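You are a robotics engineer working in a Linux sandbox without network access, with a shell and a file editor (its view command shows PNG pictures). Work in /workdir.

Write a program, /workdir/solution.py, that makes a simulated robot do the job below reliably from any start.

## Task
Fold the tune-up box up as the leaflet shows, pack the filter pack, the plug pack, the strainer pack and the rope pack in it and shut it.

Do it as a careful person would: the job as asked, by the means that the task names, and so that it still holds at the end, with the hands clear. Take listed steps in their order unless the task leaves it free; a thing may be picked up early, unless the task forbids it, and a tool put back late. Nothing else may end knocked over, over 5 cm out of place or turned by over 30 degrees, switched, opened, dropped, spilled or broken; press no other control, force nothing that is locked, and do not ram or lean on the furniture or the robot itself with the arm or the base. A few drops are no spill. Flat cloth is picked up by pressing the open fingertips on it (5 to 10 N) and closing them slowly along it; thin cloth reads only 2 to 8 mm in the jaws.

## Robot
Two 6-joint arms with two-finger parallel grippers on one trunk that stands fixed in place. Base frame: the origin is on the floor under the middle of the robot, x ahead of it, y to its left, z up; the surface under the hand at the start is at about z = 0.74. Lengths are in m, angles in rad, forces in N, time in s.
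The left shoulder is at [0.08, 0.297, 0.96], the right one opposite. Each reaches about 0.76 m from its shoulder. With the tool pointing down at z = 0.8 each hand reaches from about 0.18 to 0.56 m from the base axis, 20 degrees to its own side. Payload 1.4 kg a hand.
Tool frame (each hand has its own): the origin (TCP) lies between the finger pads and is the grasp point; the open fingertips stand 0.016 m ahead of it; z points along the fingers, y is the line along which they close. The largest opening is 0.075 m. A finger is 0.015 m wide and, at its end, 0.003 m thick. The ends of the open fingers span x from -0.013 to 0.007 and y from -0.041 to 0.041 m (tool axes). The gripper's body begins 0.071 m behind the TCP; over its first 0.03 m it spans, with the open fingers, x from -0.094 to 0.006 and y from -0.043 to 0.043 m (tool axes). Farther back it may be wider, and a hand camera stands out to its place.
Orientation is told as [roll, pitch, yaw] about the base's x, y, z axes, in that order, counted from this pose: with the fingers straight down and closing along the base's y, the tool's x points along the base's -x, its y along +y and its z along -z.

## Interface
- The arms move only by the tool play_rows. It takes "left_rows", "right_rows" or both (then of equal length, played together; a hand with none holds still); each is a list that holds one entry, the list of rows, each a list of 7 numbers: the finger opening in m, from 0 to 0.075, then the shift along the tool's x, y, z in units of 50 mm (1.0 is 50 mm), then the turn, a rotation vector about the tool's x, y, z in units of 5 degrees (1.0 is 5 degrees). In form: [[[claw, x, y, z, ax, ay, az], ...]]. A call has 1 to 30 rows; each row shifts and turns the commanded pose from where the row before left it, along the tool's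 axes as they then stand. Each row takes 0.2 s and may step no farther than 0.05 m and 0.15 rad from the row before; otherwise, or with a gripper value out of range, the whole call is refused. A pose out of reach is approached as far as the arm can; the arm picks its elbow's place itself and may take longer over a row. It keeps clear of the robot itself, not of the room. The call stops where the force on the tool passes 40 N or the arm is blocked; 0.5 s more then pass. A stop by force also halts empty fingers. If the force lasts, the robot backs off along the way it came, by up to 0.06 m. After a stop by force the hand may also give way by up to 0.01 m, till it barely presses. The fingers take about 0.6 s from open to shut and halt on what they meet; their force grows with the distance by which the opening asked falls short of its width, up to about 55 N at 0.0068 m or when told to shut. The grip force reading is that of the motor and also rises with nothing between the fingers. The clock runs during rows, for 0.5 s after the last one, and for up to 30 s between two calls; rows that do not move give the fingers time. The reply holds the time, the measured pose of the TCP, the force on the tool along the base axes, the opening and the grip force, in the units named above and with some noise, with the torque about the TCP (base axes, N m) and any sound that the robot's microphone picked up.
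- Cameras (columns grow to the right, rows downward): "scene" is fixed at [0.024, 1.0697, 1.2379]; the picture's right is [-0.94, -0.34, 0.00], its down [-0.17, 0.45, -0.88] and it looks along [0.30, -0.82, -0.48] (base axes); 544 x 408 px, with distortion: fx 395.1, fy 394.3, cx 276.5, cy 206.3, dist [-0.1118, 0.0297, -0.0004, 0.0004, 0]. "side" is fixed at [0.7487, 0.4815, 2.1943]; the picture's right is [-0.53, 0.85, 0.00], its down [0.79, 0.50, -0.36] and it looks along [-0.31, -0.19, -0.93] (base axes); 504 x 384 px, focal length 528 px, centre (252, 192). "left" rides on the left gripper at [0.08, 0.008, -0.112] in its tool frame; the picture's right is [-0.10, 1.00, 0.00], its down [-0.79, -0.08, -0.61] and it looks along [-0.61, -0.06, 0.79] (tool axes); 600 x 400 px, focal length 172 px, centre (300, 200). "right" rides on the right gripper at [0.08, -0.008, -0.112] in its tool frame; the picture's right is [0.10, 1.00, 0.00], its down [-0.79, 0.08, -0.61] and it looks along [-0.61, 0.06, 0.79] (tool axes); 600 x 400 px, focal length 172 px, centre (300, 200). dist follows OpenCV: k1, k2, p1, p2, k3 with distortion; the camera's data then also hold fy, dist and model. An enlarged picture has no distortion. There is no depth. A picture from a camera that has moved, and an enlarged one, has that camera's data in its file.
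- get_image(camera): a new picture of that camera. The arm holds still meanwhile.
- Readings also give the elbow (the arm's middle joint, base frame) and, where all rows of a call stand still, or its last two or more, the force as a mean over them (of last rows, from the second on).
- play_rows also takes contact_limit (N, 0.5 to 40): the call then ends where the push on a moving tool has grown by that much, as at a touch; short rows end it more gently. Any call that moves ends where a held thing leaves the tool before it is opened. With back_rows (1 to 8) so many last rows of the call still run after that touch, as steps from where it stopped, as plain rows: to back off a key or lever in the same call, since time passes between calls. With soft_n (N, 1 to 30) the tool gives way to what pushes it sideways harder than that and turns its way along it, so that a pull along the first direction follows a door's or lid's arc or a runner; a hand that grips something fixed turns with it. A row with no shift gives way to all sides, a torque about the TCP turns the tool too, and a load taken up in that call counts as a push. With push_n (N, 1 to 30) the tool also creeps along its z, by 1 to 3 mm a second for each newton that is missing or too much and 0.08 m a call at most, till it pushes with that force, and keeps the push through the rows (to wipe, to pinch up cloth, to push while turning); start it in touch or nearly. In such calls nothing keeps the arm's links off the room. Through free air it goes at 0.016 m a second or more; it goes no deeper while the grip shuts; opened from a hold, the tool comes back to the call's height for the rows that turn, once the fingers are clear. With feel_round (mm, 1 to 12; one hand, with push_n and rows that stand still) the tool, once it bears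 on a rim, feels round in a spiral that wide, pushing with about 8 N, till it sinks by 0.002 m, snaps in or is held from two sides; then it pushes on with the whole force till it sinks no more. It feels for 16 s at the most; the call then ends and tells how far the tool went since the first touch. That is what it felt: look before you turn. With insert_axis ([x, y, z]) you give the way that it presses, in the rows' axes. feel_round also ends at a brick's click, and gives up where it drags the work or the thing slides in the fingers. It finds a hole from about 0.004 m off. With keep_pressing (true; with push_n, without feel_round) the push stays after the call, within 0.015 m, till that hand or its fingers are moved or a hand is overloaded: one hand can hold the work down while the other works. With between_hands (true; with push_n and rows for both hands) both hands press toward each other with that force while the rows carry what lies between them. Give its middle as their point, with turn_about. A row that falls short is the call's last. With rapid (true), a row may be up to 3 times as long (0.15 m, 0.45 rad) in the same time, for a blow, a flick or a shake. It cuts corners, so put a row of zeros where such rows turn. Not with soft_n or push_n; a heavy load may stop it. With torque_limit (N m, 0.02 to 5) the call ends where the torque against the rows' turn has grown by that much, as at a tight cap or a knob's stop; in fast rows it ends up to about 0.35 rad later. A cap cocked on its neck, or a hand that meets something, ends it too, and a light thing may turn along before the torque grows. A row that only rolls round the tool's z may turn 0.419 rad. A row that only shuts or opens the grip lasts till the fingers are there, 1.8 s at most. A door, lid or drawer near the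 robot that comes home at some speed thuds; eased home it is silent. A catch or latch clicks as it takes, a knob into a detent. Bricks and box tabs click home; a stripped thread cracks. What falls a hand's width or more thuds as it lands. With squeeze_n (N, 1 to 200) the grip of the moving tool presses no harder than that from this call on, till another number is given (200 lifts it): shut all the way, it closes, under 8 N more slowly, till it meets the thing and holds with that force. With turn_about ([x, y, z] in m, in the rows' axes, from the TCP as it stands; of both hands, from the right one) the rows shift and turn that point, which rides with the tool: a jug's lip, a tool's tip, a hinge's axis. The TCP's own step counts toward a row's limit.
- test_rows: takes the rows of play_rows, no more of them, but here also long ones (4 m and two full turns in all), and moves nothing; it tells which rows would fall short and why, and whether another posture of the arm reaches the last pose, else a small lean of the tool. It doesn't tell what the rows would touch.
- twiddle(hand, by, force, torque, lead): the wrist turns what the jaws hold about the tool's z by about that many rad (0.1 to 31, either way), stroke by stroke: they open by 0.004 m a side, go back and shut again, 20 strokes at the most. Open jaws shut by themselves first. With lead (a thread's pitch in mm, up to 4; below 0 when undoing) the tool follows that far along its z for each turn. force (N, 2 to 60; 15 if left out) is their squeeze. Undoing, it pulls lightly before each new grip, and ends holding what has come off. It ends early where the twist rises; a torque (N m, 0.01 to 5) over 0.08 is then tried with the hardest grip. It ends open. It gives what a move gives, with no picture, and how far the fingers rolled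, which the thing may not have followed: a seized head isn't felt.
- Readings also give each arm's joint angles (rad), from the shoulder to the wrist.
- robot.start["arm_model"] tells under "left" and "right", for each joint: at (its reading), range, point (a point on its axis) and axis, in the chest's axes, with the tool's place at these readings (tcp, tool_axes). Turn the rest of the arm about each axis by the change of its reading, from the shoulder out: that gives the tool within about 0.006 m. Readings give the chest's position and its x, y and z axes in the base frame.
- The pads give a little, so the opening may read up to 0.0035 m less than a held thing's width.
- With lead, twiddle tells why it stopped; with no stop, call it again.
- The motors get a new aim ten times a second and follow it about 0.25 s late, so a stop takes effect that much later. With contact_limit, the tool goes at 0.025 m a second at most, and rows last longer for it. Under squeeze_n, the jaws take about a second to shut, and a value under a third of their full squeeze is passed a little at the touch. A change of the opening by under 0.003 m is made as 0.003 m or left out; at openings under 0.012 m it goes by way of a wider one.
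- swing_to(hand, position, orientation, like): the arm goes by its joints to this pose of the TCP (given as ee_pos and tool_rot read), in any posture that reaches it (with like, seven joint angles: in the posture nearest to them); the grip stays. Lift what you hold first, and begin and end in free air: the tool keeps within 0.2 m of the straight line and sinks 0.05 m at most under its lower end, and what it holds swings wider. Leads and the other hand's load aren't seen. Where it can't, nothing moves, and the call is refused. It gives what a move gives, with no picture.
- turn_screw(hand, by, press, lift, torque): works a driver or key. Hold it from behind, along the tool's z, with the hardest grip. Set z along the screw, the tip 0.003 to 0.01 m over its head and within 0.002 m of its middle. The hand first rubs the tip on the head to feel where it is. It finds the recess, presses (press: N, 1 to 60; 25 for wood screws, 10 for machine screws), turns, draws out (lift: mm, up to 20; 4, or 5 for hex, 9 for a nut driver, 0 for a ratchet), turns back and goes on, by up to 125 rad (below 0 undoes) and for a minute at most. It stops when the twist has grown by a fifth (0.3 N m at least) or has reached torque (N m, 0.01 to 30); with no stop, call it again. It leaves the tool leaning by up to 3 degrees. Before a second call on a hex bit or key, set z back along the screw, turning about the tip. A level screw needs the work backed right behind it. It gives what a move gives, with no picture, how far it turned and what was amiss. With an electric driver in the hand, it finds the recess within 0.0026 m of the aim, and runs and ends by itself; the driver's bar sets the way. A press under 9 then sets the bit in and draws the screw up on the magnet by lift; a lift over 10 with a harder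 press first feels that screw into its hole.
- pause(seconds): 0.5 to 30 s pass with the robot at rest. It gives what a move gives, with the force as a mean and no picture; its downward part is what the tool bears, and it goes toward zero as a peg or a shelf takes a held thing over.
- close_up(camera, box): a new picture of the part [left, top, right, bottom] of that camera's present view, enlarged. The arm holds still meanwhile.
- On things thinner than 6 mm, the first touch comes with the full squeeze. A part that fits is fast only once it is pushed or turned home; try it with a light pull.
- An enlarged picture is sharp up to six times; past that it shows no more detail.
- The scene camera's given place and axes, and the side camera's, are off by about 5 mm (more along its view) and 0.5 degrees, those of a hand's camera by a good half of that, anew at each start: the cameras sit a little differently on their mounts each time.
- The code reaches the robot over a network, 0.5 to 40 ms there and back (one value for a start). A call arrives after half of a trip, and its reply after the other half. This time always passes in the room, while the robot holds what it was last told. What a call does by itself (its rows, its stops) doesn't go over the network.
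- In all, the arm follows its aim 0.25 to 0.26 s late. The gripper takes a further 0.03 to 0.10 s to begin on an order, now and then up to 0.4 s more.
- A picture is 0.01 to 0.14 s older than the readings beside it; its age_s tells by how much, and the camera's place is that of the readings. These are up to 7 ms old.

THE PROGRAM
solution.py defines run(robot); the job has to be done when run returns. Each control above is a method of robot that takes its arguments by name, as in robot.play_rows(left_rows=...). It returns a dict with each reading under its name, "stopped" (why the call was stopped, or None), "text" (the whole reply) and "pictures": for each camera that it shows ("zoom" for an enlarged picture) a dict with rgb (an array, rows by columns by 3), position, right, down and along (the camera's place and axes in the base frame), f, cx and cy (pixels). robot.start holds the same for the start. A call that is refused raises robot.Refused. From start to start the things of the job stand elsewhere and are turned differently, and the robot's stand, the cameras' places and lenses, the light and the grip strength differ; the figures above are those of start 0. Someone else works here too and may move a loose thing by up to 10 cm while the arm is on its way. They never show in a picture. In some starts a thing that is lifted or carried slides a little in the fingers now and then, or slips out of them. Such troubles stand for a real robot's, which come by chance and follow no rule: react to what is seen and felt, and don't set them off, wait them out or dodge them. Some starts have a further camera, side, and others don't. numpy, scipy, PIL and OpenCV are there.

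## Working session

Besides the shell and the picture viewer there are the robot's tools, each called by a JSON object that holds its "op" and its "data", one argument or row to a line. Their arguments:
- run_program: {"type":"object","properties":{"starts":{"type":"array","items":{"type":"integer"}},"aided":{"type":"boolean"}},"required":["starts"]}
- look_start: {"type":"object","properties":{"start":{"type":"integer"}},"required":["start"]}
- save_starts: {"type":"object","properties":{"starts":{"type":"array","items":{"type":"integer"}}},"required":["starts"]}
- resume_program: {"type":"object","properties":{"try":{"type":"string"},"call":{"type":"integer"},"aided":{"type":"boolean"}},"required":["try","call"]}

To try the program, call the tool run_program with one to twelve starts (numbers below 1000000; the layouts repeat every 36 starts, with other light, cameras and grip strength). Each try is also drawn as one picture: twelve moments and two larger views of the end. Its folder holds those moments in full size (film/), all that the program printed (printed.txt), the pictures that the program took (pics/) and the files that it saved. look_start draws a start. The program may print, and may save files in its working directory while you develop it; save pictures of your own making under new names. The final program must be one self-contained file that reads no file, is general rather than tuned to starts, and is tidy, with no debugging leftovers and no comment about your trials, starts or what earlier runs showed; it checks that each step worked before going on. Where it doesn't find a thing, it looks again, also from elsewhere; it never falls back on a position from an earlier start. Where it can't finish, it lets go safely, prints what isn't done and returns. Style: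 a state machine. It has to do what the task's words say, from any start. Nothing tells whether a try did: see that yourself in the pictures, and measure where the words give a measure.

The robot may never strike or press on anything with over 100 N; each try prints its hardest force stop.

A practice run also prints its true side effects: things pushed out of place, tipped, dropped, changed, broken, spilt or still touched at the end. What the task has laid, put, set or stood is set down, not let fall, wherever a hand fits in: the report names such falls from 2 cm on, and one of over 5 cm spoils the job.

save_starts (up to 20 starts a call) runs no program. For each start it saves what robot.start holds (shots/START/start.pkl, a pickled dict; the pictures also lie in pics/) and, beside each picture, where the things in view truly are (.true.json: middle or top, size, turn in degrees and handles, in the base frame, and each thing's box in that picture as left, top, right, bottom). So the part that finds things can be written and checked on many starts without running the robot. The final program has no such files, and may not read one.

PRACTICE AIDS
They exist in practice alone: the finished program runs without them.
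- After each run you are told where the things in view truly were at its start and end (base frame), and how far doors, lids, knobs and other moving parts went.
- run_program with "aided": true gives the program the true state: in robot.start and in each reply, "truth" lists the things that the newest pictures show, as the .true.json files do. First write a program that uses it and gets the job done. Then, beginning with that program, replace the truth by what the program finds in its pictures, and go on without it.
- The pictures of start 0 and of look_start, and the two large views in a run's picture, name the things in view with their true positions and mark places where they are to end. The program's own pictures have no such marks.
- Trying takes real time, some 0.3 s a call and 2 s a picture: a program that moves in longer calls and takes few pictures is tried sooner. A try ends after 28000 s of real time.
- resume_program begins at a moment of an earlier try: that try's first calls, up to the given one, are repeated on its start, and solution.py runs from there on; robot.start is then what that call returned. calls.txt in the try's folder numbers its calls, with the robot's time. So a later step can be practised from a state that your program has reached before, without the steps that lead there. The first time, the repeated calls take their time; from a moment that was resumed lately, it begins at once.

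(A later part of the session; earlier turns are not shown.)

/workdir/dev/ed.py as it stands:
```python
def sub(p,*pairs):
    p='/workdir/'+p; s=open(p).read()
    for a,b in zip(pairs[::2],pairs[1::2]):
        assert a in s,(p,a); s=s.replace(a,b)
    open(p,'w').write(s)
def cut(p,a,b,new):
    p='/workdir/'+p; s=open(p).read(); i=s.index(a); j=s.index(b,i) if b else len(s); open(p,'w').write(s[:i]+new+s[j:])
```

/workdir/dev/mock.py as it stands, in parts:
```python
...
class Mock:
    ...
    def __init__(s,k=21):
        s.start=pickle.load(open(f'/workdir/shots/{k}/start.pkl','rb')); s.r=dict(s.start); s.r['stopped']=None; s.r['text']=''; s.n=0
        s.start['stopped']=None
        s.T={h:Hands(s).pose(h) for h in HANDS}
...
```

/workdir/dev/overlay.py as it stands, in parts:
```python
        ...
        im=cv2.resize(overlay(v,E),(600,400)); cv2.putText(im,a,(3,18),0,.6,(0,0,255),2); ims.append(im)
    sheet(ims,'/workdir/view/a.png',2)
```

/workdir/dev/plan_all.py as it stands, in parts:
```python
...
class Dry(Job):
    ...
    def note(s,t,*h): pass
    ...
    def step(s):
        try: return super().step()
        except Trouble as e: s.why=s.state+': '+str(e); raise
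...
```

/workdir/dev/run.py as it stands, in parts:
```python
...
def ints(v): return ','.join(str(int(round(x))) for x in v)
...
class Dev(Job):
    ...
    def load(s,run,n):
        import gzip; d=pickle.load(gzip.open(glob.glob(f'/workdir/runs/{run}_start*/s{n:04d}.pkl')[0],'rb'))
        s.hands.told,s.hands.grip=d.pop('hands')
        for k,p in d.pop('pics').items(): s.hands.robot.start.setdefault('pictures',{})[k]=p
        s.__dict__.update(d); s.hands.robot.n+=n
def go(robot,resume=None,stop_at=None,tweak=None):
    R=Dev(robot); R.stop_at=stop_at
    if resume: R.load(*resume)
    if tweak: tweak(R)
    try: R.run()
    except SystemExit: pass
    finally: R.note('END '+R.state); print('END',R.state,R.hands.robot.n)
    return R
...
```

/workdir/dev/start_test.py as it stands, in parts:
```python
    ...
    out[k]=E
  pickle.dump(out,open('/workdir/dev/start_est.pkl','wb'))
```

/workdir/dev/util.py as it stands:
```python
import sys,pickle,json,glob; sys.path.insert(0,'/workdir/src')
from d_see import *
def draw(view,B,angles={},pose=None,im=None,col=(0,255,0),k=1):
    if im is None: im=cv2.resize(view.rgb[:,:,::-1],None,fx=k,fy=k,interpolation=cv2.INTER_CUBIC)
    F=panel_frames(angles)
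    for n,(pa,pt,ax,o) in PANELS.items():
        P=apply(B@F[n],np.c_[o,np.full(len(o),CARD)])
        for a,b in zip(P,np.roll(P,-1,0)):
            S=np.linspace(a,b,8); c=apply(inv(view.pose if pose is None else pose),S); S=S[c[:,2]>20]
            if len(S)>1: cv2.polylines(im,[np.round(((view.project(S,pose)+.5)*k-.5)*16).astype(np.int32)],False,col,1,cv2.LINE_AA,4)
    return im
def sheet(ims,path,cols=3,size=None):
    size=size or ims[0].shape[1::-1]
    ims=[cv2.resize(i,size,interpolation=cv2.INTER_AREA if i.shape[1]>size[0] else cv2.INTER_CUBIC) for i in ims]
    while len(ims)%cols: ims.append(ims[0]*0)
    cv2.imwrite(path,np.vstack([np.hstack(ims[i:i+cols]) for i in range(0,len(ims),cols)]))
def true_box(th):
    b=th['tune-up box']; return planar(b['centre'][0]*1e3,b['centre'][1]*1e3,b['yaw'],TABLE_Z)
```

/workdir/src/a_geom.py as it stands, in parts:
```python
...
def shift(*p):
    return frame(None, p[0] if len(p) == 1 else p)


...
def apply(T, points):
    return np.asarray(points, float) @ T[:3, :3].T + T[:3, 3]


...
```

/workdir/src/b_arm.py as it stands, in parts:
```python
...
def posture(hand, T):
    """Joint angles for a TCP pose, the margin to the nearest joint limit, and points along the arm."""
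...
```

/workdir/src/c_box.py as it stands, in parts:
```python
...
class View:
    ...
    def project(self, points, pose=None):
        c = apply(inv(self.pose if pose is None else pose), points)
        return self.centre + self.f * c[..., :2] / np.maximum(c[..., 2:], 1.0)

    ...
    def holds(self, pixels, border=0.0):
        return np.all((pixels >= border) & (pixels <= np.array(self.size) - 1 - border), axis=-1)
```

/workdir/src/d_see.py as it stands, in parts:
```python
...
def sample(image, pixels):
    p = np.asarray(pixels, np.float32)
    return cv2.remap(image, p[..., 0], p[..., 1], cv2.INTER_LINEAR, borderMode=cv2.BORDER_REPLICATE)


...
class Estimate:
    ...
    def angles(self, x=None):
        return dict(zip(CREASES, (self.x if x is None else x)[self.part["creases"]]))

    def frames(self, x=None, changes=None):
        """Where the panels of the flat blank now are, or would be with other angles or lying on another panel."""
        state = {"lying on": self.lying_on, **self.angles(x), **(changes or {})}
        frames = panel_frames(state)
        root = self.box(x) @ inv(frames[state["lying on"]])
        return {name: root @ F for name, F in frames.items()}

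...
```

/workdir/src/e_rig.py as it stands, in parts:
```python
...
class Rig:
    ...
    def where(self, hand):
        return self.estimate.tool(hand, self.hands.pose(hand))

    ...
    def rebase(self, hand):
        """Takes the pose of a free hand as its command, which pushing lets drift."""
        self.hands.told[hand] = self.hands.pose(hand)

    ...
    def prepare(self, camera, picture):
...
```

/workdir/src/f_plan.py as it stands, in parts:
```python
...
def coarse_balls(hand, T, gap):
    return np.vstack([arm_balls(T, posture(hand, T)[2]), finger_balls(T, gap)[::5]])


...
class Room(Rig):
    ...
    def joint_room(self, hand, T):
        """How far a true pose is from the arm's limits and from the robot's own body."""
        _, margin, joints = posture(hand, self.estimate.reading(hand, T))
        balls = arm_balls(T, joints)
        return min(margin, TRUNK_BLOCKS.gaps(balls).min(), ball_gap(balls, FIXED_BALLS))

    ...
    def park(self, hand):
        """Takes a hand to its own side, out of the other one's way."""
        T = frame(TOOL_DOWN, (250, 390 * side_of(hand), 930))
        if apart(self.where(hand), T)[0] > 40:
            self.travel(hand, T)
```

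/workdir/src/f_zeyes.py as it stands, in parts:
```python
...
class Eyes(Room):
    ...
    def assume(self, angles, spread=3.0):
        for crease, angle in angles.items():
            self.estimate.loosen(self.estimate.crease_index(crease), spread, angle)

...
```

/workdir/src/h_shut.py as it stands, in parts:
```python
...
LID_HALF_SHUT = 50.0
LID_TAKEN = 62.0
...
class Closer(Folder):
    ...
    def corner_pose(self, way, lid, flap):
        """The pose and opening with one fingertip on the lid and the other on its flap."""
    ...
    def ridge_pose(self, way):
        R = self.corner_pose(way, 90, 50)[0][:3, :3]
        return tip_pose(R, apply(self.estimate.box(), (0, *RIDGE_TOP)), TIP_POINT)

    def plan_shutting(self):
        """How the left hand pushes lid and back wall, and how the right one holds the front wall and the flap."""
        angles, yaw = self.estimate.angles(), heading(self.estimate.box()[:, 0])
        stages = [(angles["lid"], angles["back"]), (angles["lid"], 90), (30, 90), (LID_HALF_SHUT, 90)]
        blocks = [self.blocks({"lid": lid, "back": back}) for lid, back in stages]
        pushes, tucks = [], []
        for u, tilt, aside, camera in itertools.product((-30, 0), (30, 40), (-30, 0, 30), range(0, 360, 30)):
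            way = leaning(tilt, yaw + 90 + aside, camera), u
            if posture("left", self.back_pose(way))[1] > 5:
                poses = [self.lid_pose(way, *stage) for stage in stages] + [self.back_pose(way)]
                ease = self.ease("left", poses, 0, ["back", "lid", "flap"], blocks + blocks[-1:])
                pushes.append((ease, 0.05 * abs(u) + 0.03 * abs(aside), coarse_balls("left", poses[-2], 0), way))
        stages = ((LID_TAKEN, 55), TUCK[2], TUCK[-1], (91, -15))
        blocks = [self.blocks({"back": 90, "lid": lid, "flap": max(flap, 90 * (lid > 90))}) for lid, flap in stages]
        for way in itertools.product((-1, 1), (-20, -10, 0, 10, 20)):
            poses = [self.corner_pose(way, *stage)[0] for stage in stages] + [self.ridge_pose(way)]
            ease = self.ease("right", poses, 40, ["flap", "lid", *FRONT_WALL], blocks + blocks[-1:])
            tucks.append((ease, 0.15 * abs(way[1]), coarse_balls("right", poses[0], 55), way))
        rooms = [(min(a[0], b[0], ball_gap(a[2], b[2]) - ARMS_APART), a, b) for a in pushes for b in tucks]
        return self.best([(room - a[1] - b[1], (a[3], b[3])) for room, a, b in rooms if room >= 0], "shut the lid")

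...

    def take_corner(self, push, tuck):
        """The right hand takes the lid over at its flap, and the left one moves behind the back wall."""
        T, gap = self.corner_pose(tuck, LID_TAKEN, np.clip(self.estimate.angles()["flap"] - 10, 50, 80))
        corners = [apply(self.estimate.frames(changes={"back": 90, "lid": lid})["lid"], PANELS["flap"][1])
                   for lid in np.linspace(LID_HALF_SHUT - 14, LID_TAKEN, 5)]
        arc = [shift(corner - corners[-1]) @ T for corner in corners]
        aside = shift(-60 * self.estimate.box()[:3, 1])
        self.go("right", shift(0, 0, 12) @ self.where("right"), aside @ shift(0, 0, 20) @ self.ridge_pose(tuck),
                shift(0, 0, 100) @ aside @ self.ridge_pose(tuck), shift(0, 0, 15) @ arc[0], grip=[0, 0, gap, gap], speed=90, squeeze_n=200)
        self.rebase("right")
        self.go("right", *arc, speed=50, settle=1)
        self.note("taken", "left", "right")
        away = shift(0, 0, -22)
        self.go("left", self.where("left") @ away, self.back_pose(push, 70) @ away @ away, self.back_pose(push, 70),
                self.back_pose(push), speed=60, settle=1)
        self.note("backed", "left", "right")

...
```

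```bash
cd /workdir; cat > /tmp/dbg.py <<'E'
import sys; sys.path.insert(0,'/workdir/dev')
from plan_all import *
R=Dry(int(sys.argv[1])); R.__dict__.update(pickle.load(open(f'/tmp/dry{sys.argv[1]}.pkl','rb')))
print({k:round(v) for k,v in R.estimate.angles().items()}, R.estimate.x[:3])
for h in HANDS: R.park(h)
try: print(R.step())
except Trouble: traceback.print_exc()
E
python3 /tmp/dbg.py 21 2>&1 | tail -22
```

```text
                ~~~~~~~~~~~~^^
  File "/workdir/src/j_job.py", line 221, in step
    return getattr(self, self.state)()
           ~~~~~~~~~~~~~~~~~~~~~~~~~^^
  File "/workdir/src/j_job.py", line 162, in shut_lid
    self.shut(*ways)
    ~~~~~~~~~^^^^^^^
  File "/workdir/src/h_shut.py", line 120, in shut
    self.take_corner(push, tuck)
    ~~~~~~~~~~~~~~~~^^^^^^^^^^^^
  File "/workdir/src/h_shut.py", line 84, in take_corner
    self.go("right", shift(0, 0, 12) @ self.where("right"), aside @ shift(0, 0, 20) @ self.ridge_pose(tuck),
    ~~~~~~~^^^^^^^^^^^^^^^^^^^^^^^^^^^^^^^^^^^^^^^^^^^^^^^^^^^^^^^^^^^^^^^^^^^^^^^^^^^^^^^^^^^^^^^^^^^^^^^^^
            shift(0, 0, 100) @ aside @ self.ridge_pose(tuck), shift(0, 0, 15) @ arc[0], grip=[0, 0, gap, gap], speed=90, squeeze_n=200)
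            ^^^^^^^^^^^^^^^^^^^^^^^^^^^^^^^^^^^^^^^^^^^^^^^^^^^^^^^^^^^^^^^^^^^^^^^^^^^^^^^^^^^^^^^^^^^^^^^^^^^^^^^^^^^^^^^^^^^^^^^^^^^
  File "/workdir/src/e_rig.py", line 45, in go
    return self.move({hand: poses}, grips=None if grip is None else {hand: grip}, **options)
           ~~~~~~~~~^^^^^^^^^^^^^^^^^^^^^^^^^^^^^^^^^^^^^^^^^^^^^^^^^^^^^^^^^^^^^^^^^^^^^^^^
  File "/workdir/src/e_rig.py", line 38, in move
    raise Trouble("a pose is out of the arm's reach")
a_geom.Trouble: a pose is out of the arm's reach
{'front': 90, 'ridge': 80, 'inner': 99, 'back': 90, 'lid': 50, 'flap': 60, 'near side': 90, 'near front ear': 90, 'near back ear': 85, 'near wing': 86, 'far side': 90, 'far front ear': 90, 'far back ear': 85, 'far wing': 86} [390. -25.   0.]
```

```bash
cd /workdir; python3 - <<'E'
import sys; sys.path.insert(0,'/workdir/dev')
from ed import *
p='src/h_shut.py'
cut(p,'    def take_corner','        self.note("taken"','''    def way_to_corner(self, tuck):
        """The right hand's poses from the front wall up round the flap, then along with the lid's corner; its opening."""
        T, gap = self.corner_pose(tuck, LID_TAKEN, np.clip(self.estimate.angles()["flap"] - 10, 50, 80))
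        corners = [apply(self.estimate.frames(changes={"back": 90, "lid": lid})["lid"], PANELS["flap"][1])
                   for lid in np.linspace(LID_HALF_SHUT - 14, LID_TAKEN, 5)]
        arc = [shift(corner - corners[-1]) @ T for corner in corners]
        aside = shift(-60 * self.estimate.box()[:3, 1]) @ self.ridge_pose(tuck)
        return [shift(0, 0, 20) @ aside, shift(0, 0, 100) @ aside, shift(0, 0, 15) @ arc[0]], arc, gap

    def take_corner(self, push, tuck):
        """The right hand takes the lid over at its flap, and the left one moves behind the back wall."""
        rise, arc, gap = self.way_to_corner(tuck)
        self.go("right", shift(0, 0, 12) @ self.where("right"), *rise, grip=[0, 0, gap, gap], speed=90, squeeze_n=200)
        self.rebase("right")
        self.go("right", *arc, speed=50, settle=1)
''')
sub(p,'''            tucks.append((ease,''','''            ease = min(ease, *(self.joint_room("right", T) - 5 for T in self.way_to_corner(way)[0]))
            tucks.append((ease,''')
E
cat > /tmp/dbg2.py <<'E'
import sys; sys.path.insert(0,'/workdir/dev')
from plan_all import *
R=Dry(21); R.__dict__.update(pickle.load(open(f'/tmp/dry21.pkl','rb'))); R.assume({'back':39,'lid':0})
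for way in itertools.product((-1,1),(-20,-10,0,10,20)):
    a,b,g=R.way_to_corner(way); print(way,[ (round(R.joint_room('right',T))) for T in a+b+[R.ridge_pose(way)]], ints(posture('right',a[1])[0]),ints(posture('right',a[2])[0]))
print(R.plan_shutting()[1])
E
python3 /tmp/dbg2.py
```

```text
(-1, -20) [46, 55, 28, 31, 35, 39, 43, 47, 47] 9,6,120,29,68,19 41,27,79,60,104,39
(-1, -10) [58, 45, 15, 19, 23, 27, 31, 35, 59] 8,15,108,43,65,14 38,36,64,73,97,37
(-1, 0) [47, 31, 0, 4, 9, 14, 18, 22, 55] 8,25,95,57,63,8 35,47,46,88,91,35
(-1, 10) [32, 17, -39, -20, -8, -2, 3, 8, 38] 8,35,81,71,62,3 33,66,14,110,85,33
(-1, 20) [16, 1, -165, -139, -86, -37, -18, -10, 21] 8,47,65,87,62,-1 32,69,14,115,81,30
(1, -20) [-60, -60, -26, -26, -28, -29, -30, -31, -53] 8,25,93,80,62,178 37,47,45,104,79,-144
(1, -10) [-58, -58, -22, -22, -24, -25, -27, -28, -46] 9,15,106,65,62,-176 40,36,64,89,84,-140
(1, 0) [-51, -51, -19, -19, -20, -22, -23, -24, -39] 10,6,119,50,63,-169 43,27,79,75,91,-137
(1, 10) [-44, -44, -16, -16, -18, -19, -21, -22, -32] 12,-2,131,35,66,-162 46,20,91,63,98,-134
(1, 20) [-37, -37, -14, -14, -16, -17, -19, -20, -25] 15,-9,142,20,71,-155 50,15,102,51,106,-132
(-1, -20)
```

```bash
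cd /workdir; python3 - <<'E'
import sys; sys.path.insert(0,'/workdir/dev')
from ed import *
sub('src/h_shut.py','''            ease = min(ease, *(self.joint_room("right", T) - 5 for T in self.way_to_corner(way)[0]))
            tucks.append((ease, 0.15 * abs(way[1]), coarse_balls("right", poses[0], 55), way))
''','''            if min(self.joint_room("right", T) for T in self.way_to_corner(way)[0]) > 8:
                tucks.append((ease, 0.15 * abs(way[1]), coarse_balls("right", poses[0], 55), way))
''')
E
cat > solution.py <<'E'
import sys; sys.path.insert(0,'/workdir/dev')
from run import go
def run(robot): go(robot,stop_at=lambda R:R.state=='raise_sides')
E
(OMP_NUM_THREADS=1 nohup python3 dev/plan_all.py > /tmp/plan_all.txt 2>&1 &)
```

```text
(no output)
```

{"op": "run_program", "data": {
  "starts": [5,0],
  "aided": true
}}

```text
start 5: the program ran to its end; ended at 121 s after 82 calls; force stops 0; side effects: none; picture: runs/094_start5/film.png
truly, at the start (base frame, m): tune-up box middle [0.534, 0.224, 0.741], turned 19.0 degrees; filter pack middle [0.471, -0.102, 0.753], turned 166.0 degrees; tune-up box inside top [0.533, 0.226, 0.743], turned 19.0 degrees; plug pack middle [0.592, -0.051, 0.752], turned -124.0 degrees; strainer pack middle [0.389, -0.009, 0.754], turned -49.0 degrees; rope pack middle [0.728, -0.018, 0.752], turned 1.0 degrees; tune-up box left side middle [0.417, 0.184, 0.741], turned to 0.0 degrees (shut 90.0, open 0.0); tune-up box left back ear middle [0.381, 0.291, 0.741], turned to 0.0 degrees (shut 90.0, open 0.0); tune-up box left front ear middle [0.454, 0.078, 0.741], turned to -0.0 degrees (shut 90.0, open 0.0); tune-up box back wall middle [0.497, 0.331, 0.741], turned to -0.0 degrees (shut 90.0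, open 0.0); tune-up box front wall middle [0.57, 0.117, 0.741], turned to -0.0 degrees (shut 90.0, open 0.0); tune-up box left lid wing middle [0.354, 0.4, 0.741], turned to 0.0 degrees (shut 90.0, open 0.0); tune-up box wall top middle [0.58, 0.089, 0.741], turned to -0.0 degrees (shut 90.0, open 0.0); tune-up box inner wall middle [0.59, 0.061, 0.741], turned to -0.0 degrees (shut 90.0, open 0.0); tune-up box lid middle [0.461, 0.434, 0.741], turned to 0.0 degrees (shut 90.0, open 0.0); tune-up box right side middle [0.65, 0.264, 0.741], turned to 0.0 degrees (shut 90.0, open 0.0)
truly, at the end (base frame, m): tune-up box middle [0.534, 0.224, 0.741], turned 19.0 degrees; filter pack middle [0.471, -0.102, 0.753], turned 166.0 degrees; tune-up box inside top [0.533, 0.226, 0.743], turned 19.0 degrees; plug pack middle [0.592, -0.051, 0.752], turned -124.0 degrees; strainer pack middle [0.389, -0.009, 0.754], turned -49.0 degrees; rope pack middle [0.728, -0.018, 0.752], turned 1.0 degrees; tune-up box left lid wing middle [0.354, 0.4, 0.741], turned to 0.0 degrees (shut 90.0, open 0.0); tune-up box left back ear middle [0.381, 0.291, 0.741], turned to 0.0 degrees (shut 90.0, open 0.0); tune-up box lid middle [0.461, 0.434, 0.741], turned to 0.0 degrees (shut 90.0, open 0.0); tune-up box lid flap middle [0.428, 0.531, 0.741], turned to 0.0 degrees (shut 90.0, open 0.0); tune-up box back wall middle [0.497, 0.331, 0.741], turned to -0.0 degrees (shut 90.0, open 0.0); tune-up box left side middle [0.417, 0.184, 0.741], turned to 0.0 degrees (shut 90.0, open 0.0); tune-up box right lid wing middle [0.567, 0.473, 0.741], turned to 0.0 degrees (shut 90.0, open 0.0); tune-up box right back ear middle [0.613, 0.371, 0.741], turned to 0.0 degrees (shut 90.0, open 0.0); tune-up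 box left front ear middle [0.454, 0.078, 0.741], turned to -0.0 degrees (shut 90.0, open 0.0)
truly, parts that move: tune-up box left side turns from 90 (shut) to 0 (open) degrees: 0 at the start, 0 to 0 on the way, 0 at the end; tune-up box left back ear turns from 90 (shut) to 0 (open) degrees: 0 at the start, 0 to 0 on the way, 0 at the end; tune-up box left front ear turns from 90 (shut) to 0 (open) degrees: -0 at the start, -0 to -0 on the way, -0 at the end; tune-up box back wall turns from 90 (shut) to 0 (open) degrees: -0 at the start, -0 to -0 on the way, -0 at the end; tune-up box front wall turns from 90 (shut) to 0 (open) degrees: -0 at the start, -0 to -0 on the way, -0 at the end; tune-up box left lid wing turns from 90 (shut) to 0 (open) degrees: 0 at the start, 0 to 0 on the way, 0 at the end; tune-up box wall top turns from 90 (shut) to 0 (open) degrees: -0 at the start, -0 to -0 on the way, -0 at the end; tune-up box inner wall turns from 90 (shut) to 0 (open) degrees: -0 at the start, -0 to -0 on the way, -0 at the end
survey: no sight of the pack: rope
survey: the leaflet is not to be seen
survey: the leaflet is not to be seen
Not done: stopped at 'survey' (can't find the things).
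END survey 82

start 0: the program ran to its end; ended at 964 s after 655 calls; force stops 0; side effects: kit air on the floor; kit fuel on the floor; kit plug was dropped, not set down; kit air was dropped, not set down; kit fuel was dropped, not set down; filter pack was let fall 73 cm into its place; picture: runs/094_start0/film.png
truly, at the start (base frame, m): tune-up box middle [0.415, 0.329, 0.741], turned 22.0 degrees; filter pack middle [0.283, -0.048, 0.753], turned -109.0 degrees; tune-up box inside top [0.414, 0.331, 0.743], turned 22.0 degrees; plug pack middle [0.28, 0.083, 0.752], turned 173.0 degrees; strainer pack middle [0.492, 0.034, 0.754], turned -161.0 degrees; rope pack middle [0.626, -0.037, 0.752], turned -42.0 degrees; tune-up box left side middle [0.301, 0.283, 0.741], turned to 0.0 degrees (shut 90.0, open 0.0); tune-up box left front ear middle [0.343, 0.179, 0.741], turned to -0.0 degrees (shut 90.0, open 0.0); tune-up box left back ear middle [0.259, 0.387, 0.741], turned to 0.0 degrees (shut 90.0, open 0.0); tune-up box front wall middle [0.458, 0.224, 0.741], turned to -0.0 degrees (shut 90.0, open 0.0); tune-up box back wall middle [0.372, 0.434, 0.741], turned to -0.0 degrees (shut 90.0, open 0.0); tune-up box wall top middle [0.469, 0.197, 0.741], turned to -0.0 degrees (shut 90.0, open 0.0); tune-up box inner wall middle [0.48, 0.17, 0.741], turned to -0.0 degrees (shut 90.0, open 0.0); tune-up box left lid wing middle [0.226, 0.495, 0.741], turned to 0.0 degrees (shut 90.0, open 0.0); tune-up box right side middle [0.529, 0.376, 0.741], turned to 0.0 degrees (shut 90.0, open 0.0); tune-up box lid middle [0.332, 0.534, 0.741], turned to 0.0 degrees (shut 90.0, open 0.0)
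truly, at the end (base frame, m): tune-up box middle [0.415, 0.329, 0.741], turned 22.0 degrees; filter pack middle [0.262, -0.475, 0.013], turned 176.0 degrees; tune-up box inside top [0.414, 0.331, 0.743], turned 22.0 degrees; plug pack middle [0.264, -0.46, 0.038], turned -15.0 degrees; strainer pack middle [0.376, -0.318, 0.014], turned 116.0 degrees; rope pack middle [0.495, -0.101, 0.752], turned -43.0 degrees; tune-up box left back ear middle [0.259, 0.387, 0.741], turned to 0.0 degrees (shut 90.0, open 0.0); tune-up box left lid wing middle [0.226, 0.495, 0.741], turned to 0.0 degrees (shut 90.0, open 0.0); tune-up box left side middle [0.301, 0.283, 0.741], turned to 0.0 degrees (shut 90.0, open 0.0); tune-up box back wall middle [0.372, 0.434, 0.741], turned to -0.0 degrees (shut 90.0, open 0.0); tune-up box lid middle [0.332, 0.534, 0.741], turned to 0.0 degrees (shut 90.0, open 0.0); tune-up box left front ear middle [0.343, 0.179, 0.741], turned to -0.0 degrees (shut 90.0, open 0.0); tune-up box lid flap middle [0.293, 0.63, 0.741], turned to 0.0 degrees (shut 90.0, open 0.0); tune-up box right back ear middle [0.487, 0.48, 0.741], turned to 0.0 degrees (shut 90.0, open 0.0); tune-up box front wall middle [0.458, 0.224, 0.741], turned to -0.0 degrees (shut 90.0, open 0.0); tune-up box right lid wing middle [0.435, 0.58, 0.741], turned to 0.0 degrees (shut 90.0, open 0.0)
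truly, parts that move: tune-up box left side turns from 90 (shut) to 0 (open) degrees: 0 at the start, 0 to 0 on the way, 0 at the end; tune-up box left front ear turns from 90 (shut) to 0 (open) degrees: -0 at the start, -0 to -0 on the way, -0 at the end; tune-up box left back ear turns from 90 (shut) to 0 (open) degrees: 0 at the start, 0 to 0 on the way, 0 at the end; tune-up box front wall turns from 90 (shut) to 0 (open) degrees: -0 at the start, -0 to -0 on the way, -0 at the end; tune-up box back wall turns from 90 (shut) to 0 (open) degrees: -0 at the start, -0 to -0 on the way, -0 at the end; tune-up box wall top turns from 90 (shut) to 0 (open) degrees: -0 at the start, -0 to -0 on the way, -0 at the end; tune-up box inner wall turns from 90 (shut) to 0 (open) degrees: -0 at the start, -0 to -0 on the way, -0 at the end; tune-up box left lid wing turns from 90 (shut) to 0 (open) degrees: 0 at the start, 0 to 0 on the way, 0 at the end
make_room: the rope pack is not where it was
make_room: no sight of the pack: filter, plug, strainer
make_room: no sight of the pack: filter, plug, strainer
make_room: no sight of the pack: filter, plug, strainer
make_room: no sight of the pack: filter, plug, strainer
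make_room: no sight of the pack: filter, plug, strainer
make_room: no sight of the pack: filter, plug, strainer
make_room: no sight of the pack: filter, plug, strainer
make_room: no sight of the pack: filter, plug, strainer
make_room: no sight of the pack: filter, plug, strainer
make_room: no sight of the pack: filter, plug, strainer
make_room: no sight of the pack: filter, plug, strainer
make_room: no sight of the pack: filter, plug, strainer
make_room: no sight of the pack: filter, plug, strainer
make_room: no sight of the pack: filter, plug, strainer
make_room: no sight of the pack: filter, plug, strainer
make_room: no sight of the pack: filter, plug, strainer
make_room: no sight of the pack: filter, plug, strainer
make_room: no sight of the pack: filter, plug, strainer
make_room: no sight of the pack: filter, plug, strainer
make_room: no sight of the pack: filter, plug, strainer
make_room: no sight of the pack: filter, plug, strainer
make_room: no sight of the pack: filter, plug, strainer
make_room: no sight of the pack: filter, plug, strainer
make_room: no sight of the pack: filter, plug, strainer
make_room: no sight of the pack: filter, plug, strainer
Not done: stopped at 'make room' (can't get over the troubles).
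END make_room 655
```

```bash
cd /workdir; grep -v "^\[[0-9]*\] [0-9]*s \(best\|sight\)" runs/094_start0/log.txt | head -90 | cut -c1-150; cat /tmp/plan_all.txt | cut -c1-330
```

```text
[0] 0s == survey
[1] 0s fit s 12 0.99 d=2,-4,1
[1] 0s    v1 at 402,329,22  ERR -13,0,0
[2] 0s fit l 70 1.00 d=0,2,2
[2] 0s    v2 at 401,330,23  ERR -14,1,1
[3] 0s fit r 70 1.00 d=5,2,0
[3] 0s    v3 at 406,333,23  ERR -9,4,1
[6] 0s leaflet 609,257,9 101
[8] 0s    p8 filter off by -15,3 1
[9] 0s    p9 plug off by -15,4 -2
[10] 0s    p10 strainer off by -14,3 -1
[11] 0s    p11 rope off by -15,2 -2
[14] 9s fit l 24 0.97 d=-5,-1,0
[14] 9s    v12 at 401,332,23  ERR -14,3,1
[16] 11s fit l 24 1.00 d=0,-1,-1
[16] 11s    v13 at 400,331,23  ERR -15,2,1
[18] 14s fit l 24 0.98 d=-2,1,0
[18] 14s    v14 at 398,332,23  ERR -17,3,1
[20] 18s fit l 24 0.99 d=0,1,0
[20] 18s    v15 at 398,334,23  ERR -17,5,1
[22] 22s fit l 24 0.99 d=-1,2,0
[22] 22s    v16 at 397,336,23  ERR -18,7,1
[24] 27s fit l 24 0.99 d=0,-1,0
[24] 27s    v17 at 397,335,23  ERR -18,6,1
[26] 32s fit l 24 0.91 d=0,3,0
[26] 32s    v18 at 397,337,23  ERR -18,8,1
[29] 38s fit r 24 1.00 d=4,0,0
[29] 38s    v19 at 401,337,23  ERR -14,8,1
[31] 43s fit r 24 0.91 d=6,1,1
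[31] 43s    v20 at 407,338,24  ERR -8,9,2
[31] 43s edges 182/0.8 -700/90.0
[34] 51s fit l 24 0.95 d=-8,0,0
[34] 51s    v21 at 399,338,23  ERR -16,9,1
[36] 51s fit l 24 0.96 d=0,0,0
[36] 51s    v23 at 399,338,23  ERR -16,9,1
[38] 51s    p25 filter off by -16,6 1
[39] 51s    p26 plug off by -15,6 -2
[42] 56s    p27 strainer off by -11,0 2
[46] 59s    p30 rope off by -9,5 1
[46] 59s == make_room
[48] 62s    p31 filter off by -4,3 2
[52] 69s took filter | r -264,-307,8 F=-1,0,0 g=51.0/12N
[53] 70s == make_room
[55] 76s held filter -1,1,-3 0,0,0 0.3 0.53
[57] 80s down filter | r -454,-696,11 F=-1,1,1 g=51.0/12N
[61] 83s == make_room
[63] 88s    p35 strainer off by -5,1 1
[67] 95s took strainer | r -39,-314,7 F=-1,0,0 g=29.1/13N
[68] 96s == make_room
[71] 104s held strainer 2,0,-4 0,-6,0 0.4 0.47
[73] 107s down strainer | r -344,-741,8 F=0,0,1 g=29.1/13N
[76] 109s == make_room
[80] 119s    p39 plug off by -8,0 4
[84] 126s took plug | r -216,-183,7 F=2,2,0 g=24.4/14N
[85] 127s == make_room
[88] 136s held plug -6,-1,-8 0,11,0 0.7 0.56
[90] 140s down plug | r -261,-781,15 F=0,1,1 g=24.4/14N
[93] 142s == make_room
[96] 150s    p43 rope off by -3,4 2
[99] 154s pressed | r 48,-430,17 F=-4,0,5 g=0.0/38N
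[100] 158s pulled | r -96,-438,20 F=3,0,0 g=0.0/38N
[103] 160s    p44 rope off by 1,3 1
[103] 160s == make_room
[107] 170s RECOVER the rope pack is not where it was
[114] 178s fit s+l+r 130 0.99 d=6,-5,-1
[114] 178s    v49 at 405,333,22  ERR -10,4,0
[118] 181s    p52 rope off by -10,-7 1
[131] 208s RECOVER the rope pack is not where it was
[135] 210s fit s+l+r 130 0.99 d=0,0,0
[135] 210s    v60 at 405,333,22  ERR -10,4,0
[140] 213s    p64 rope off by -10,-6 1
[153] 239s RECOVER the rope pack is not where it was
[157] 241s fit s+l+r 130 0.99 d=0,0,0
[157] 241s    v72 at 405,333,22  ERR -10,4,0
[162] 244s    p76 rope off by -9,-7 1
[175] 271s RECOVER the rope pack is not where it was
[179] 272s fit s+l+r 130 0.99 d=0,0,0
[179] 272s    v84 at 405,333,22  ERR -10,4,0
[184] 276s    p88 rope off by -9,-6 1
[197] 302s RECOVER the rope pack is not where it was
[201] 304s fit s+l+r 130 0.99 d=0,0,0
[201] 304s    v96 at 405,333,22  ERR -10,4,0
[206] 307s    p100 rope off by -10,-6 1
[219] 333s RECOVER the rope pack is not where it was
[223] 335s fit s+l+r 130 0.99 d=0,0,0
[223] 335s    v108 at 405,333,22  ERR -10,4,0
[227] 338s    p111 rope off by -10,-7 1
[240] 365s RECOVER the rope pack is not where it was
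[244] 367s fit s+l+r 130 0.99 d=0,0,0
[244] 367s    v119 at 405,333,22  ERR -10,4,0
0 done 42s L6/4 l r:fi>260,-480 r:st>380,-480 r:pl>500,-480 r:fetch ro r:ro>260,-380 l:fS l:nS @400,50,0 nBE fBE nFE fFE l:R @400,50,-10 F @380,25,0 rock l:fW l:T l:nW rock @390,-25,0 r:fi>box r:pl>box r:st>box r:ro>box
1 survey 4s TROUBLE(survey: the leaflet is not to be seen) TROUBLE(survey: the leaflet is not to be seen)
2 done 47s L8/8 lr r:st>320,-480 r:pl>500,-480 r:fetch ro r:ro>560,-380 l:nS PULL l:fS nBE @400,50,0 fBE nFE fFE l:R @400,50,-10 F @380,25,0 rock l:fW l:T l:nW rock @390,-25,0 r:fi>box r:pl>box r:st>box r:ro>box
3 done 51s L8/8 lr r:fi>320,-480 r:pl>470,-480 l:fetch st l:fetch st l:fetch st l:fetch st l:fS @400,50,-20 r:nS nBE fBE nFE fFE l:R @400,50,-10 F @380,25,0 rock l:fW l:T @360,0,0 l:nW rock r:fi>box r:pl>box l:st>box r:ro>320,-480 r:ro>box
4 roll_front_wall 81s L4/4 lr r:ro>260,-480 r:pl>380,-480 r:fi>500,-430 r:st>260,-380 l:fS @400,50,20 l:nS nBE @400,50,10 fBE nFE fFE @400,75,10 l:R TROUBLE(roll_front_wall: there is no place on the table for this step) TROUBLE(roll_front_wall: there is no place on the table for this step)
5 pack 38s L8/7 l r:fi>410,-480 r:pl>560,-480 r:st>410,-380 PULL l:fS l:nS nBE @420,50,0 fBE nFE fFE l:R @420,0,-10 F rock l:fW l:T @460,-25,10 l:nW rock TROUBLE(pack: something is in the blank's way) TROUBLE(pack: something is in the blank's way)
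6 done 50s L6/4 lr r:fi>260,-480 r:st>380,-480 r:ro>470,-480 r:pl>560,-430 l:fS @400,50,20 l:nS nBE @400,50,0 fBE nFE fFE l:R @380,0,0 F rock l:fW l:T l:nW rock r:fi>box r:pl>box r:st>box r:ro>box
7 done 41s L7/4 lr r:pl>260,-480 r:fi>410,-480 r:ro>530,-480 r:st>260,-380 l:fS l:nS nBE @400,50,0 fBE nFE fFE l:R @400,50,-10 F @380,25,0 rock l:fW l:T l:nW rock @390,-25,0 r:fi>box r:pl>box r:st>box r:ro>box
8 done 34s L8/6 lr r:ro>290,-480 r:fi>410,-480 r:st>530,-480 r:pl>350,-380 l:fS l:nS nBE @400,50,0 fBE nFE fFE l:R @400,50,-10 F @380,25,0 rock l:fW l:T @360,0,0 l:nW rock r:fi>box r:pl>box r:st>box r:ro>box
9 done 34s L8/6 lr r:st>290,-480 r:pl>410,-480 r:fi>530,-430 r:ro>350,-380 l:fS r:nS @400,50,-20 nBE fBE nFE fFE l:R @400,50,-10 F @380,25,0 rock l:fW l:T @360,0,0 l:nW rock r:fi>box r:pl>box r:st>box r:ro>box
10 done 35s L8/6 lr r:ro>260,-480 r:fi>410,-480 r:st>530,-480 r:pl>350,-380 l:fS r:nS nBE fBE nFE fFE l:R @400,50,-10 F @380,25,0 rock l:fW l:T l:nW rock @390,-25,0 r:fi>box r:pl>box r:st>box r:ro>box
11 done 33s L6/5 lr r:ro>260,-480 r:pl>380,-480 r:fi>500,-430 r:st>260,-380 l:fS l:nS nBE fBE nFE fFE l:R @400,50,-10 F @380,25,0 rock l:fW l:T l:nW rock @390,-25,0 r:fi>box r:pl>box r:st>box r:ro>box
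12 done 44s L7/4 l r:pl>260,-480 r:fi>410,-480 r:st>530,-480 r:fetch ro r:ro>260,-380 l:fS l:nS nBE @400,50,0 fBE nFE fFE l:R @400,50,-10 F @380,25,0 rock l:fW l:T l:nW rock @390,-25,0 r:fi>box r:pl>box r:st>box r:ro>box
13 done 39s L8/8 lr r:pl>380,-480 r:ro>500,-480 r:st>320,-380 l:fS @400,50,-20 r:nS nBE fBE nFE fFE l:R @400,50,-10 F @380,25,0 rock l:fW l:T l:nW rock @390,-25,0 r:fetch fi r:fi>box r:pl>box r:st>box r:ro>box
14 done 37s L8/7 l r:fi>320,-480 r:pl>470,-480 r:ro>290,-380 r:st>380,-380 l:fS @400,50,-20 r:nS nBE fBE nFE fFE l:R @400,50,-10 F @380,25,0 rock l:fW l:T @360,0,0 l:nW rock r:fi>box r:pl>box r:st>box r:ro>box
15 done 43s L8/6 lr r:pl>320,-480 r:st>440,-480 r:fi>560,-430 r:ro>290,-380 PULL l:fS l:nS nBE @400,50,0 fBE nFE fFE l:R @400,50,-10 F @380,25,0 rock l:fW l:T @360,0,0 l:nW rock r:fi>box r:pl>box r:st>box r:ro>box
16 done 35s L8/8 lr r:fi>320,-480 r:st>440,-480 r:pl>530,-430 r:ro>290,-380 PULL l:fS r:nS nBE fBE nFE fFE l:R @400,50,-10 F @380,25,0 rock l:fW l:T @360,0,0 l:nW rock r:fi>box r:pl>box r:st>box r:ro>box
17 done 51s L6/5 lr r:ro>260,-480 r:fi>380,-430 r:pl>500,-480 r:st>260,-380 l:fS l:nS @400,50,0 nBE fBE nFE fFE l:R @380,0,0 F rock l:fW l:T l:nW rock r:fi>box r:pl>box r:st>box r:ro>box
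18 done 40s L8/6 lr r:fi>320,-480 r:ro>440,-480 r:st>530,-480 l:fS l:nS nBE fBE nFE fFE l:R @400,50,-10 F @380,25,0 rock l:fW l:T @360,0,0 l:nW rock r:fi>box r:fetch pl r:pl>box r:st>box r:ro>box
19 done 39s L8/6 lr r:st>320,-480 r:fi>440,-480 r:pl>350,-380 PULL l:fS r:nS nBE fBE nFE fFE l:R @400,50,-10 F @380,25,0 rock l:fW l:T l:nW rock @390,-25,0 r:fi>box r:pl>box r:st>box r:ro>350,-480 r:ro>box
20 roll_front_wall 73s L8/8 lr r:pl>380,-480 r:fi>500,-430 r:ro>350,-380 r:fetch st l:fetch st l:fS l:nS nBE @400,75,0 fBE nFE fFE l:R TROUBLE(roll_front_wall: there is no place on the table for this step) TROUBLE(roll_front_wall: there is no place on the table for this step)
21 done 38s L8/8 lr r:st>320,-480 r:fi>440,-480 r:ro>560,-480 r:pl>350,-380 l:nS PULL l:fS nBE fBE nFE fFE l:R @400,50,-10 F @380,25,0 rock l:fW l:T l:nW rock @390,-25,0 r:fi>box r:pl>box r:st>box r:ro>box
22 done 37s L8/6 lr r:ro>290,-480 r:fi>440,-480 r:st>560,-430 r:pl>320,-380 l:fS l:nS nBE @400,50,0 fBE nFE fFE l:R @400,50,-10 F @380,25,0 rock l:fW l:T @360,0,0 l:nW rock r:fi>box r:pl>box r:st>box r:ro>box
23 done 33s L8/6 lr r:ro>260,-480 r:pl>380,-480 r:st>500,-480 r:fi>320,-380 l:fS l:nS nBE fBE nFE fFE l:R @400,50,-10 F @380,25,0 rock l:fW l:T l:nW rock @390,-25,0 r:fi>box r:pl>box r:st>box r:ro>box
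24 survey 3s TROUBLE(survey: the leaflet is not to be seen) TROUBLE(survey: the leaflet is not to be seen)
25 done 37s L8/6 l r:st>320,-480 r:pl>440,-480 r:fi>560,-430 l:fS l:nS nBE @400,50,0 fBE nFE fFE l:R @400,50,-10 F @380,25,0 rock l:fW l:T l:nW rock @390,-25,0 r:fi>box r:pl>box r:st>box r:ro>350,-480 r:ro>box
26 survey 3s TROUBLE(survey: the leaflet is not to be seen) TROUBLE(survey: the leaflet is not to be seen)
27 roll_front_wall 72s L6/4 lr r:pl>260,-480 r:fi>410,-480 r:ro>530,-480 r:fetch st r:st>260,-380 l:fS l:nS @400,50,10 nBE fBE nFE fFE @400,75,10 l:R TROUBLE(roll_front_wall: there is no place on the table for this step) TROUBLE(roll_front_wall: there is no place on the table for this step)
28 survey 3s TROUBLE(survey: the leaflet is not to be seen) TROUBLE(survey: the leaflet is not to be seen)
29 pack 38s L8/7 lr r:fi>410,-480 r:ro>530,-480 PULL l:fS l:nS nBE @420,50,0 fBE nFE fFE l:R @420,0,-10 F rock l:fW l:T @460,-25,10 l:nW rock TROUBLE(pack: something is in the blank's way) TROUBLE(pack: something is in the blank's way)
30 done 42s L6/4 l r:pl>320,-480 r:fi>470,-480 r:ro>290,-380 r:st>380,-380 l:fS l:nS @400,50,0 nBE fBE nFE fFE l:R @400,50,-10 F @380,25,0 rock l:fW l:T @360,0,0 l:nW rock r:fi>box r:pl>box r:st>box r:ro>box
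31 make_room 18s L8/5 lr r:fi>380,-480 r:pl>500,-430 r:st>350,-380 r:fetch ro r:fetch ro l:fetch ro r:fetch ro l:fetch ro r:fetch ro
32 done 40s L8/6 l r:fi>320,-480 r:ro>440,-480 r:st>530,-480 l:fS l:nS nBE @400,50,0 fBE nFE fFE l:R @400,50,-10 F @380,25,0 rock l:fW l:T @360,0,0 l:nW rock r:fi>box r:pl>box r:st>box r:ro>box
33 done 47s L8/8 lr r:pl>380,-480 r:fi>500,-430 r:ro>350,-380 l:fS PULL l:nS nBE @400,50,0 fBE nFE fFE l:R @400,50,-10 F @380,25,0 rock l:fW l:T l:nW rock @390,-25,0 r:fi>box r:pl>box r:fetch st r:st>box r:ro>box
34 done 38s L8/6 lr r:st>290,-480 r:fi>410,-480 r:pl>530,-430 r:ro>350,-380 l:fS l:nS nBE @400,50,0 fBE nFE fFE l:R @400,50,-10 F @380,25,0 rock l:fW l:T @360,0,0 l:nW rock r:fi>box r:pl>box r:st>box r:ro>box
35 raise_sides 6s L8/7 lr r:ro>290,-480 r:fi>410,-480 r:pl>530,-430 r:st>320,-380 TROUBLE(raise_sides: no room to reach behind the blank) TROUBLE(raise_sides: no room to reach behind the blank)
```

View /workdir/runs/094_start0/film.png

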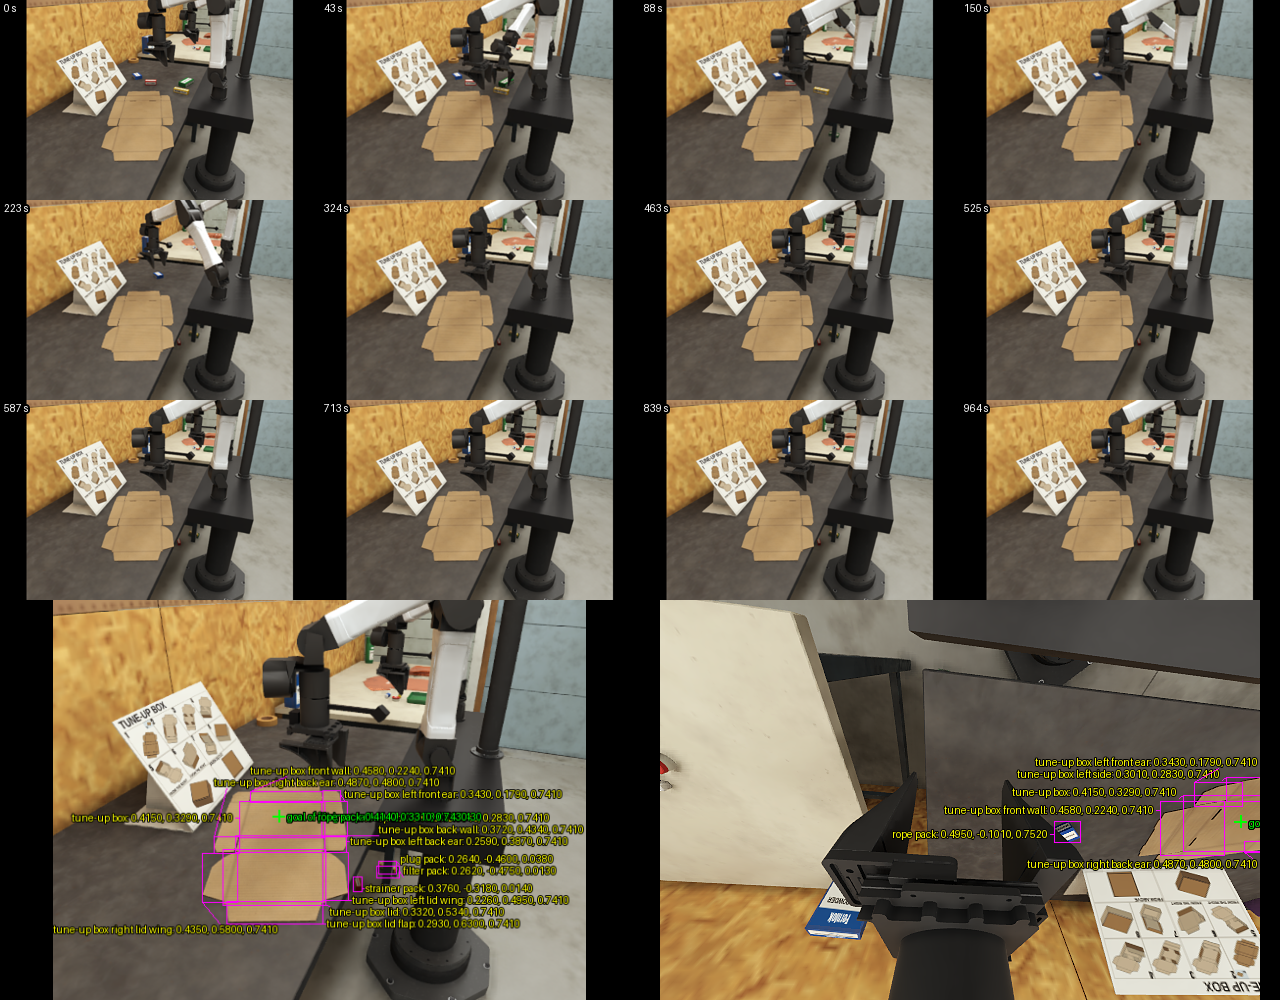

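```bash
cd /workdir; cat > /tmp/rect.py <<'E'
import sys; sys.path.insert(0,'/workdir/dev')
from run import *
class Still:
    def __init__(s,k): s.start=pickle.load(open(f'/workdir/shots/{k}/start.pkl','rb'))
est=pickle.load(open('/workdir/dev/start_est.pkl','rb')); ims=[]
for k in range(36):
    R=Rig(Still(k)); R.estimate=est[k]; v=R.prepare('right',R.hands.robot.start['pictures']['right'])
    xs=np.arange(700,80,-3.); ys=np.arange(-200,-800,-3.)
    P=np.stack([*np.meshgrid(xs,ys,indexing='ij'),np.full((len(xs),len(ys)),TABLE_Z)],-1); px=v.project(P)
    im=(255*(sample(v.rgb,px)/255.)**.6).astype(np.uint8)[:,:,::-1].copy(); im[~v.holds(px)]=0; im[sample(v.hidden,px)>.5]=(60,0,60)
    for y in (-400,-500,-600,-700): j=int((-200-y)/3); im[-8:,j]=(0,255,0); im[:8,j]=(0,255,0)
    for x in (200,300,400): i=int((700-x)/3); im[i,:8]=(0,255,0)
    cv2.putText(im,str(k),(3,18),0,.6,(0,0,255),2); im[:,0]=255; ims.append(im)
sheet(ims,'/workdir/view/a.png',9)
E
python3 /tmp/rect.py
```

```text
(no output)
```

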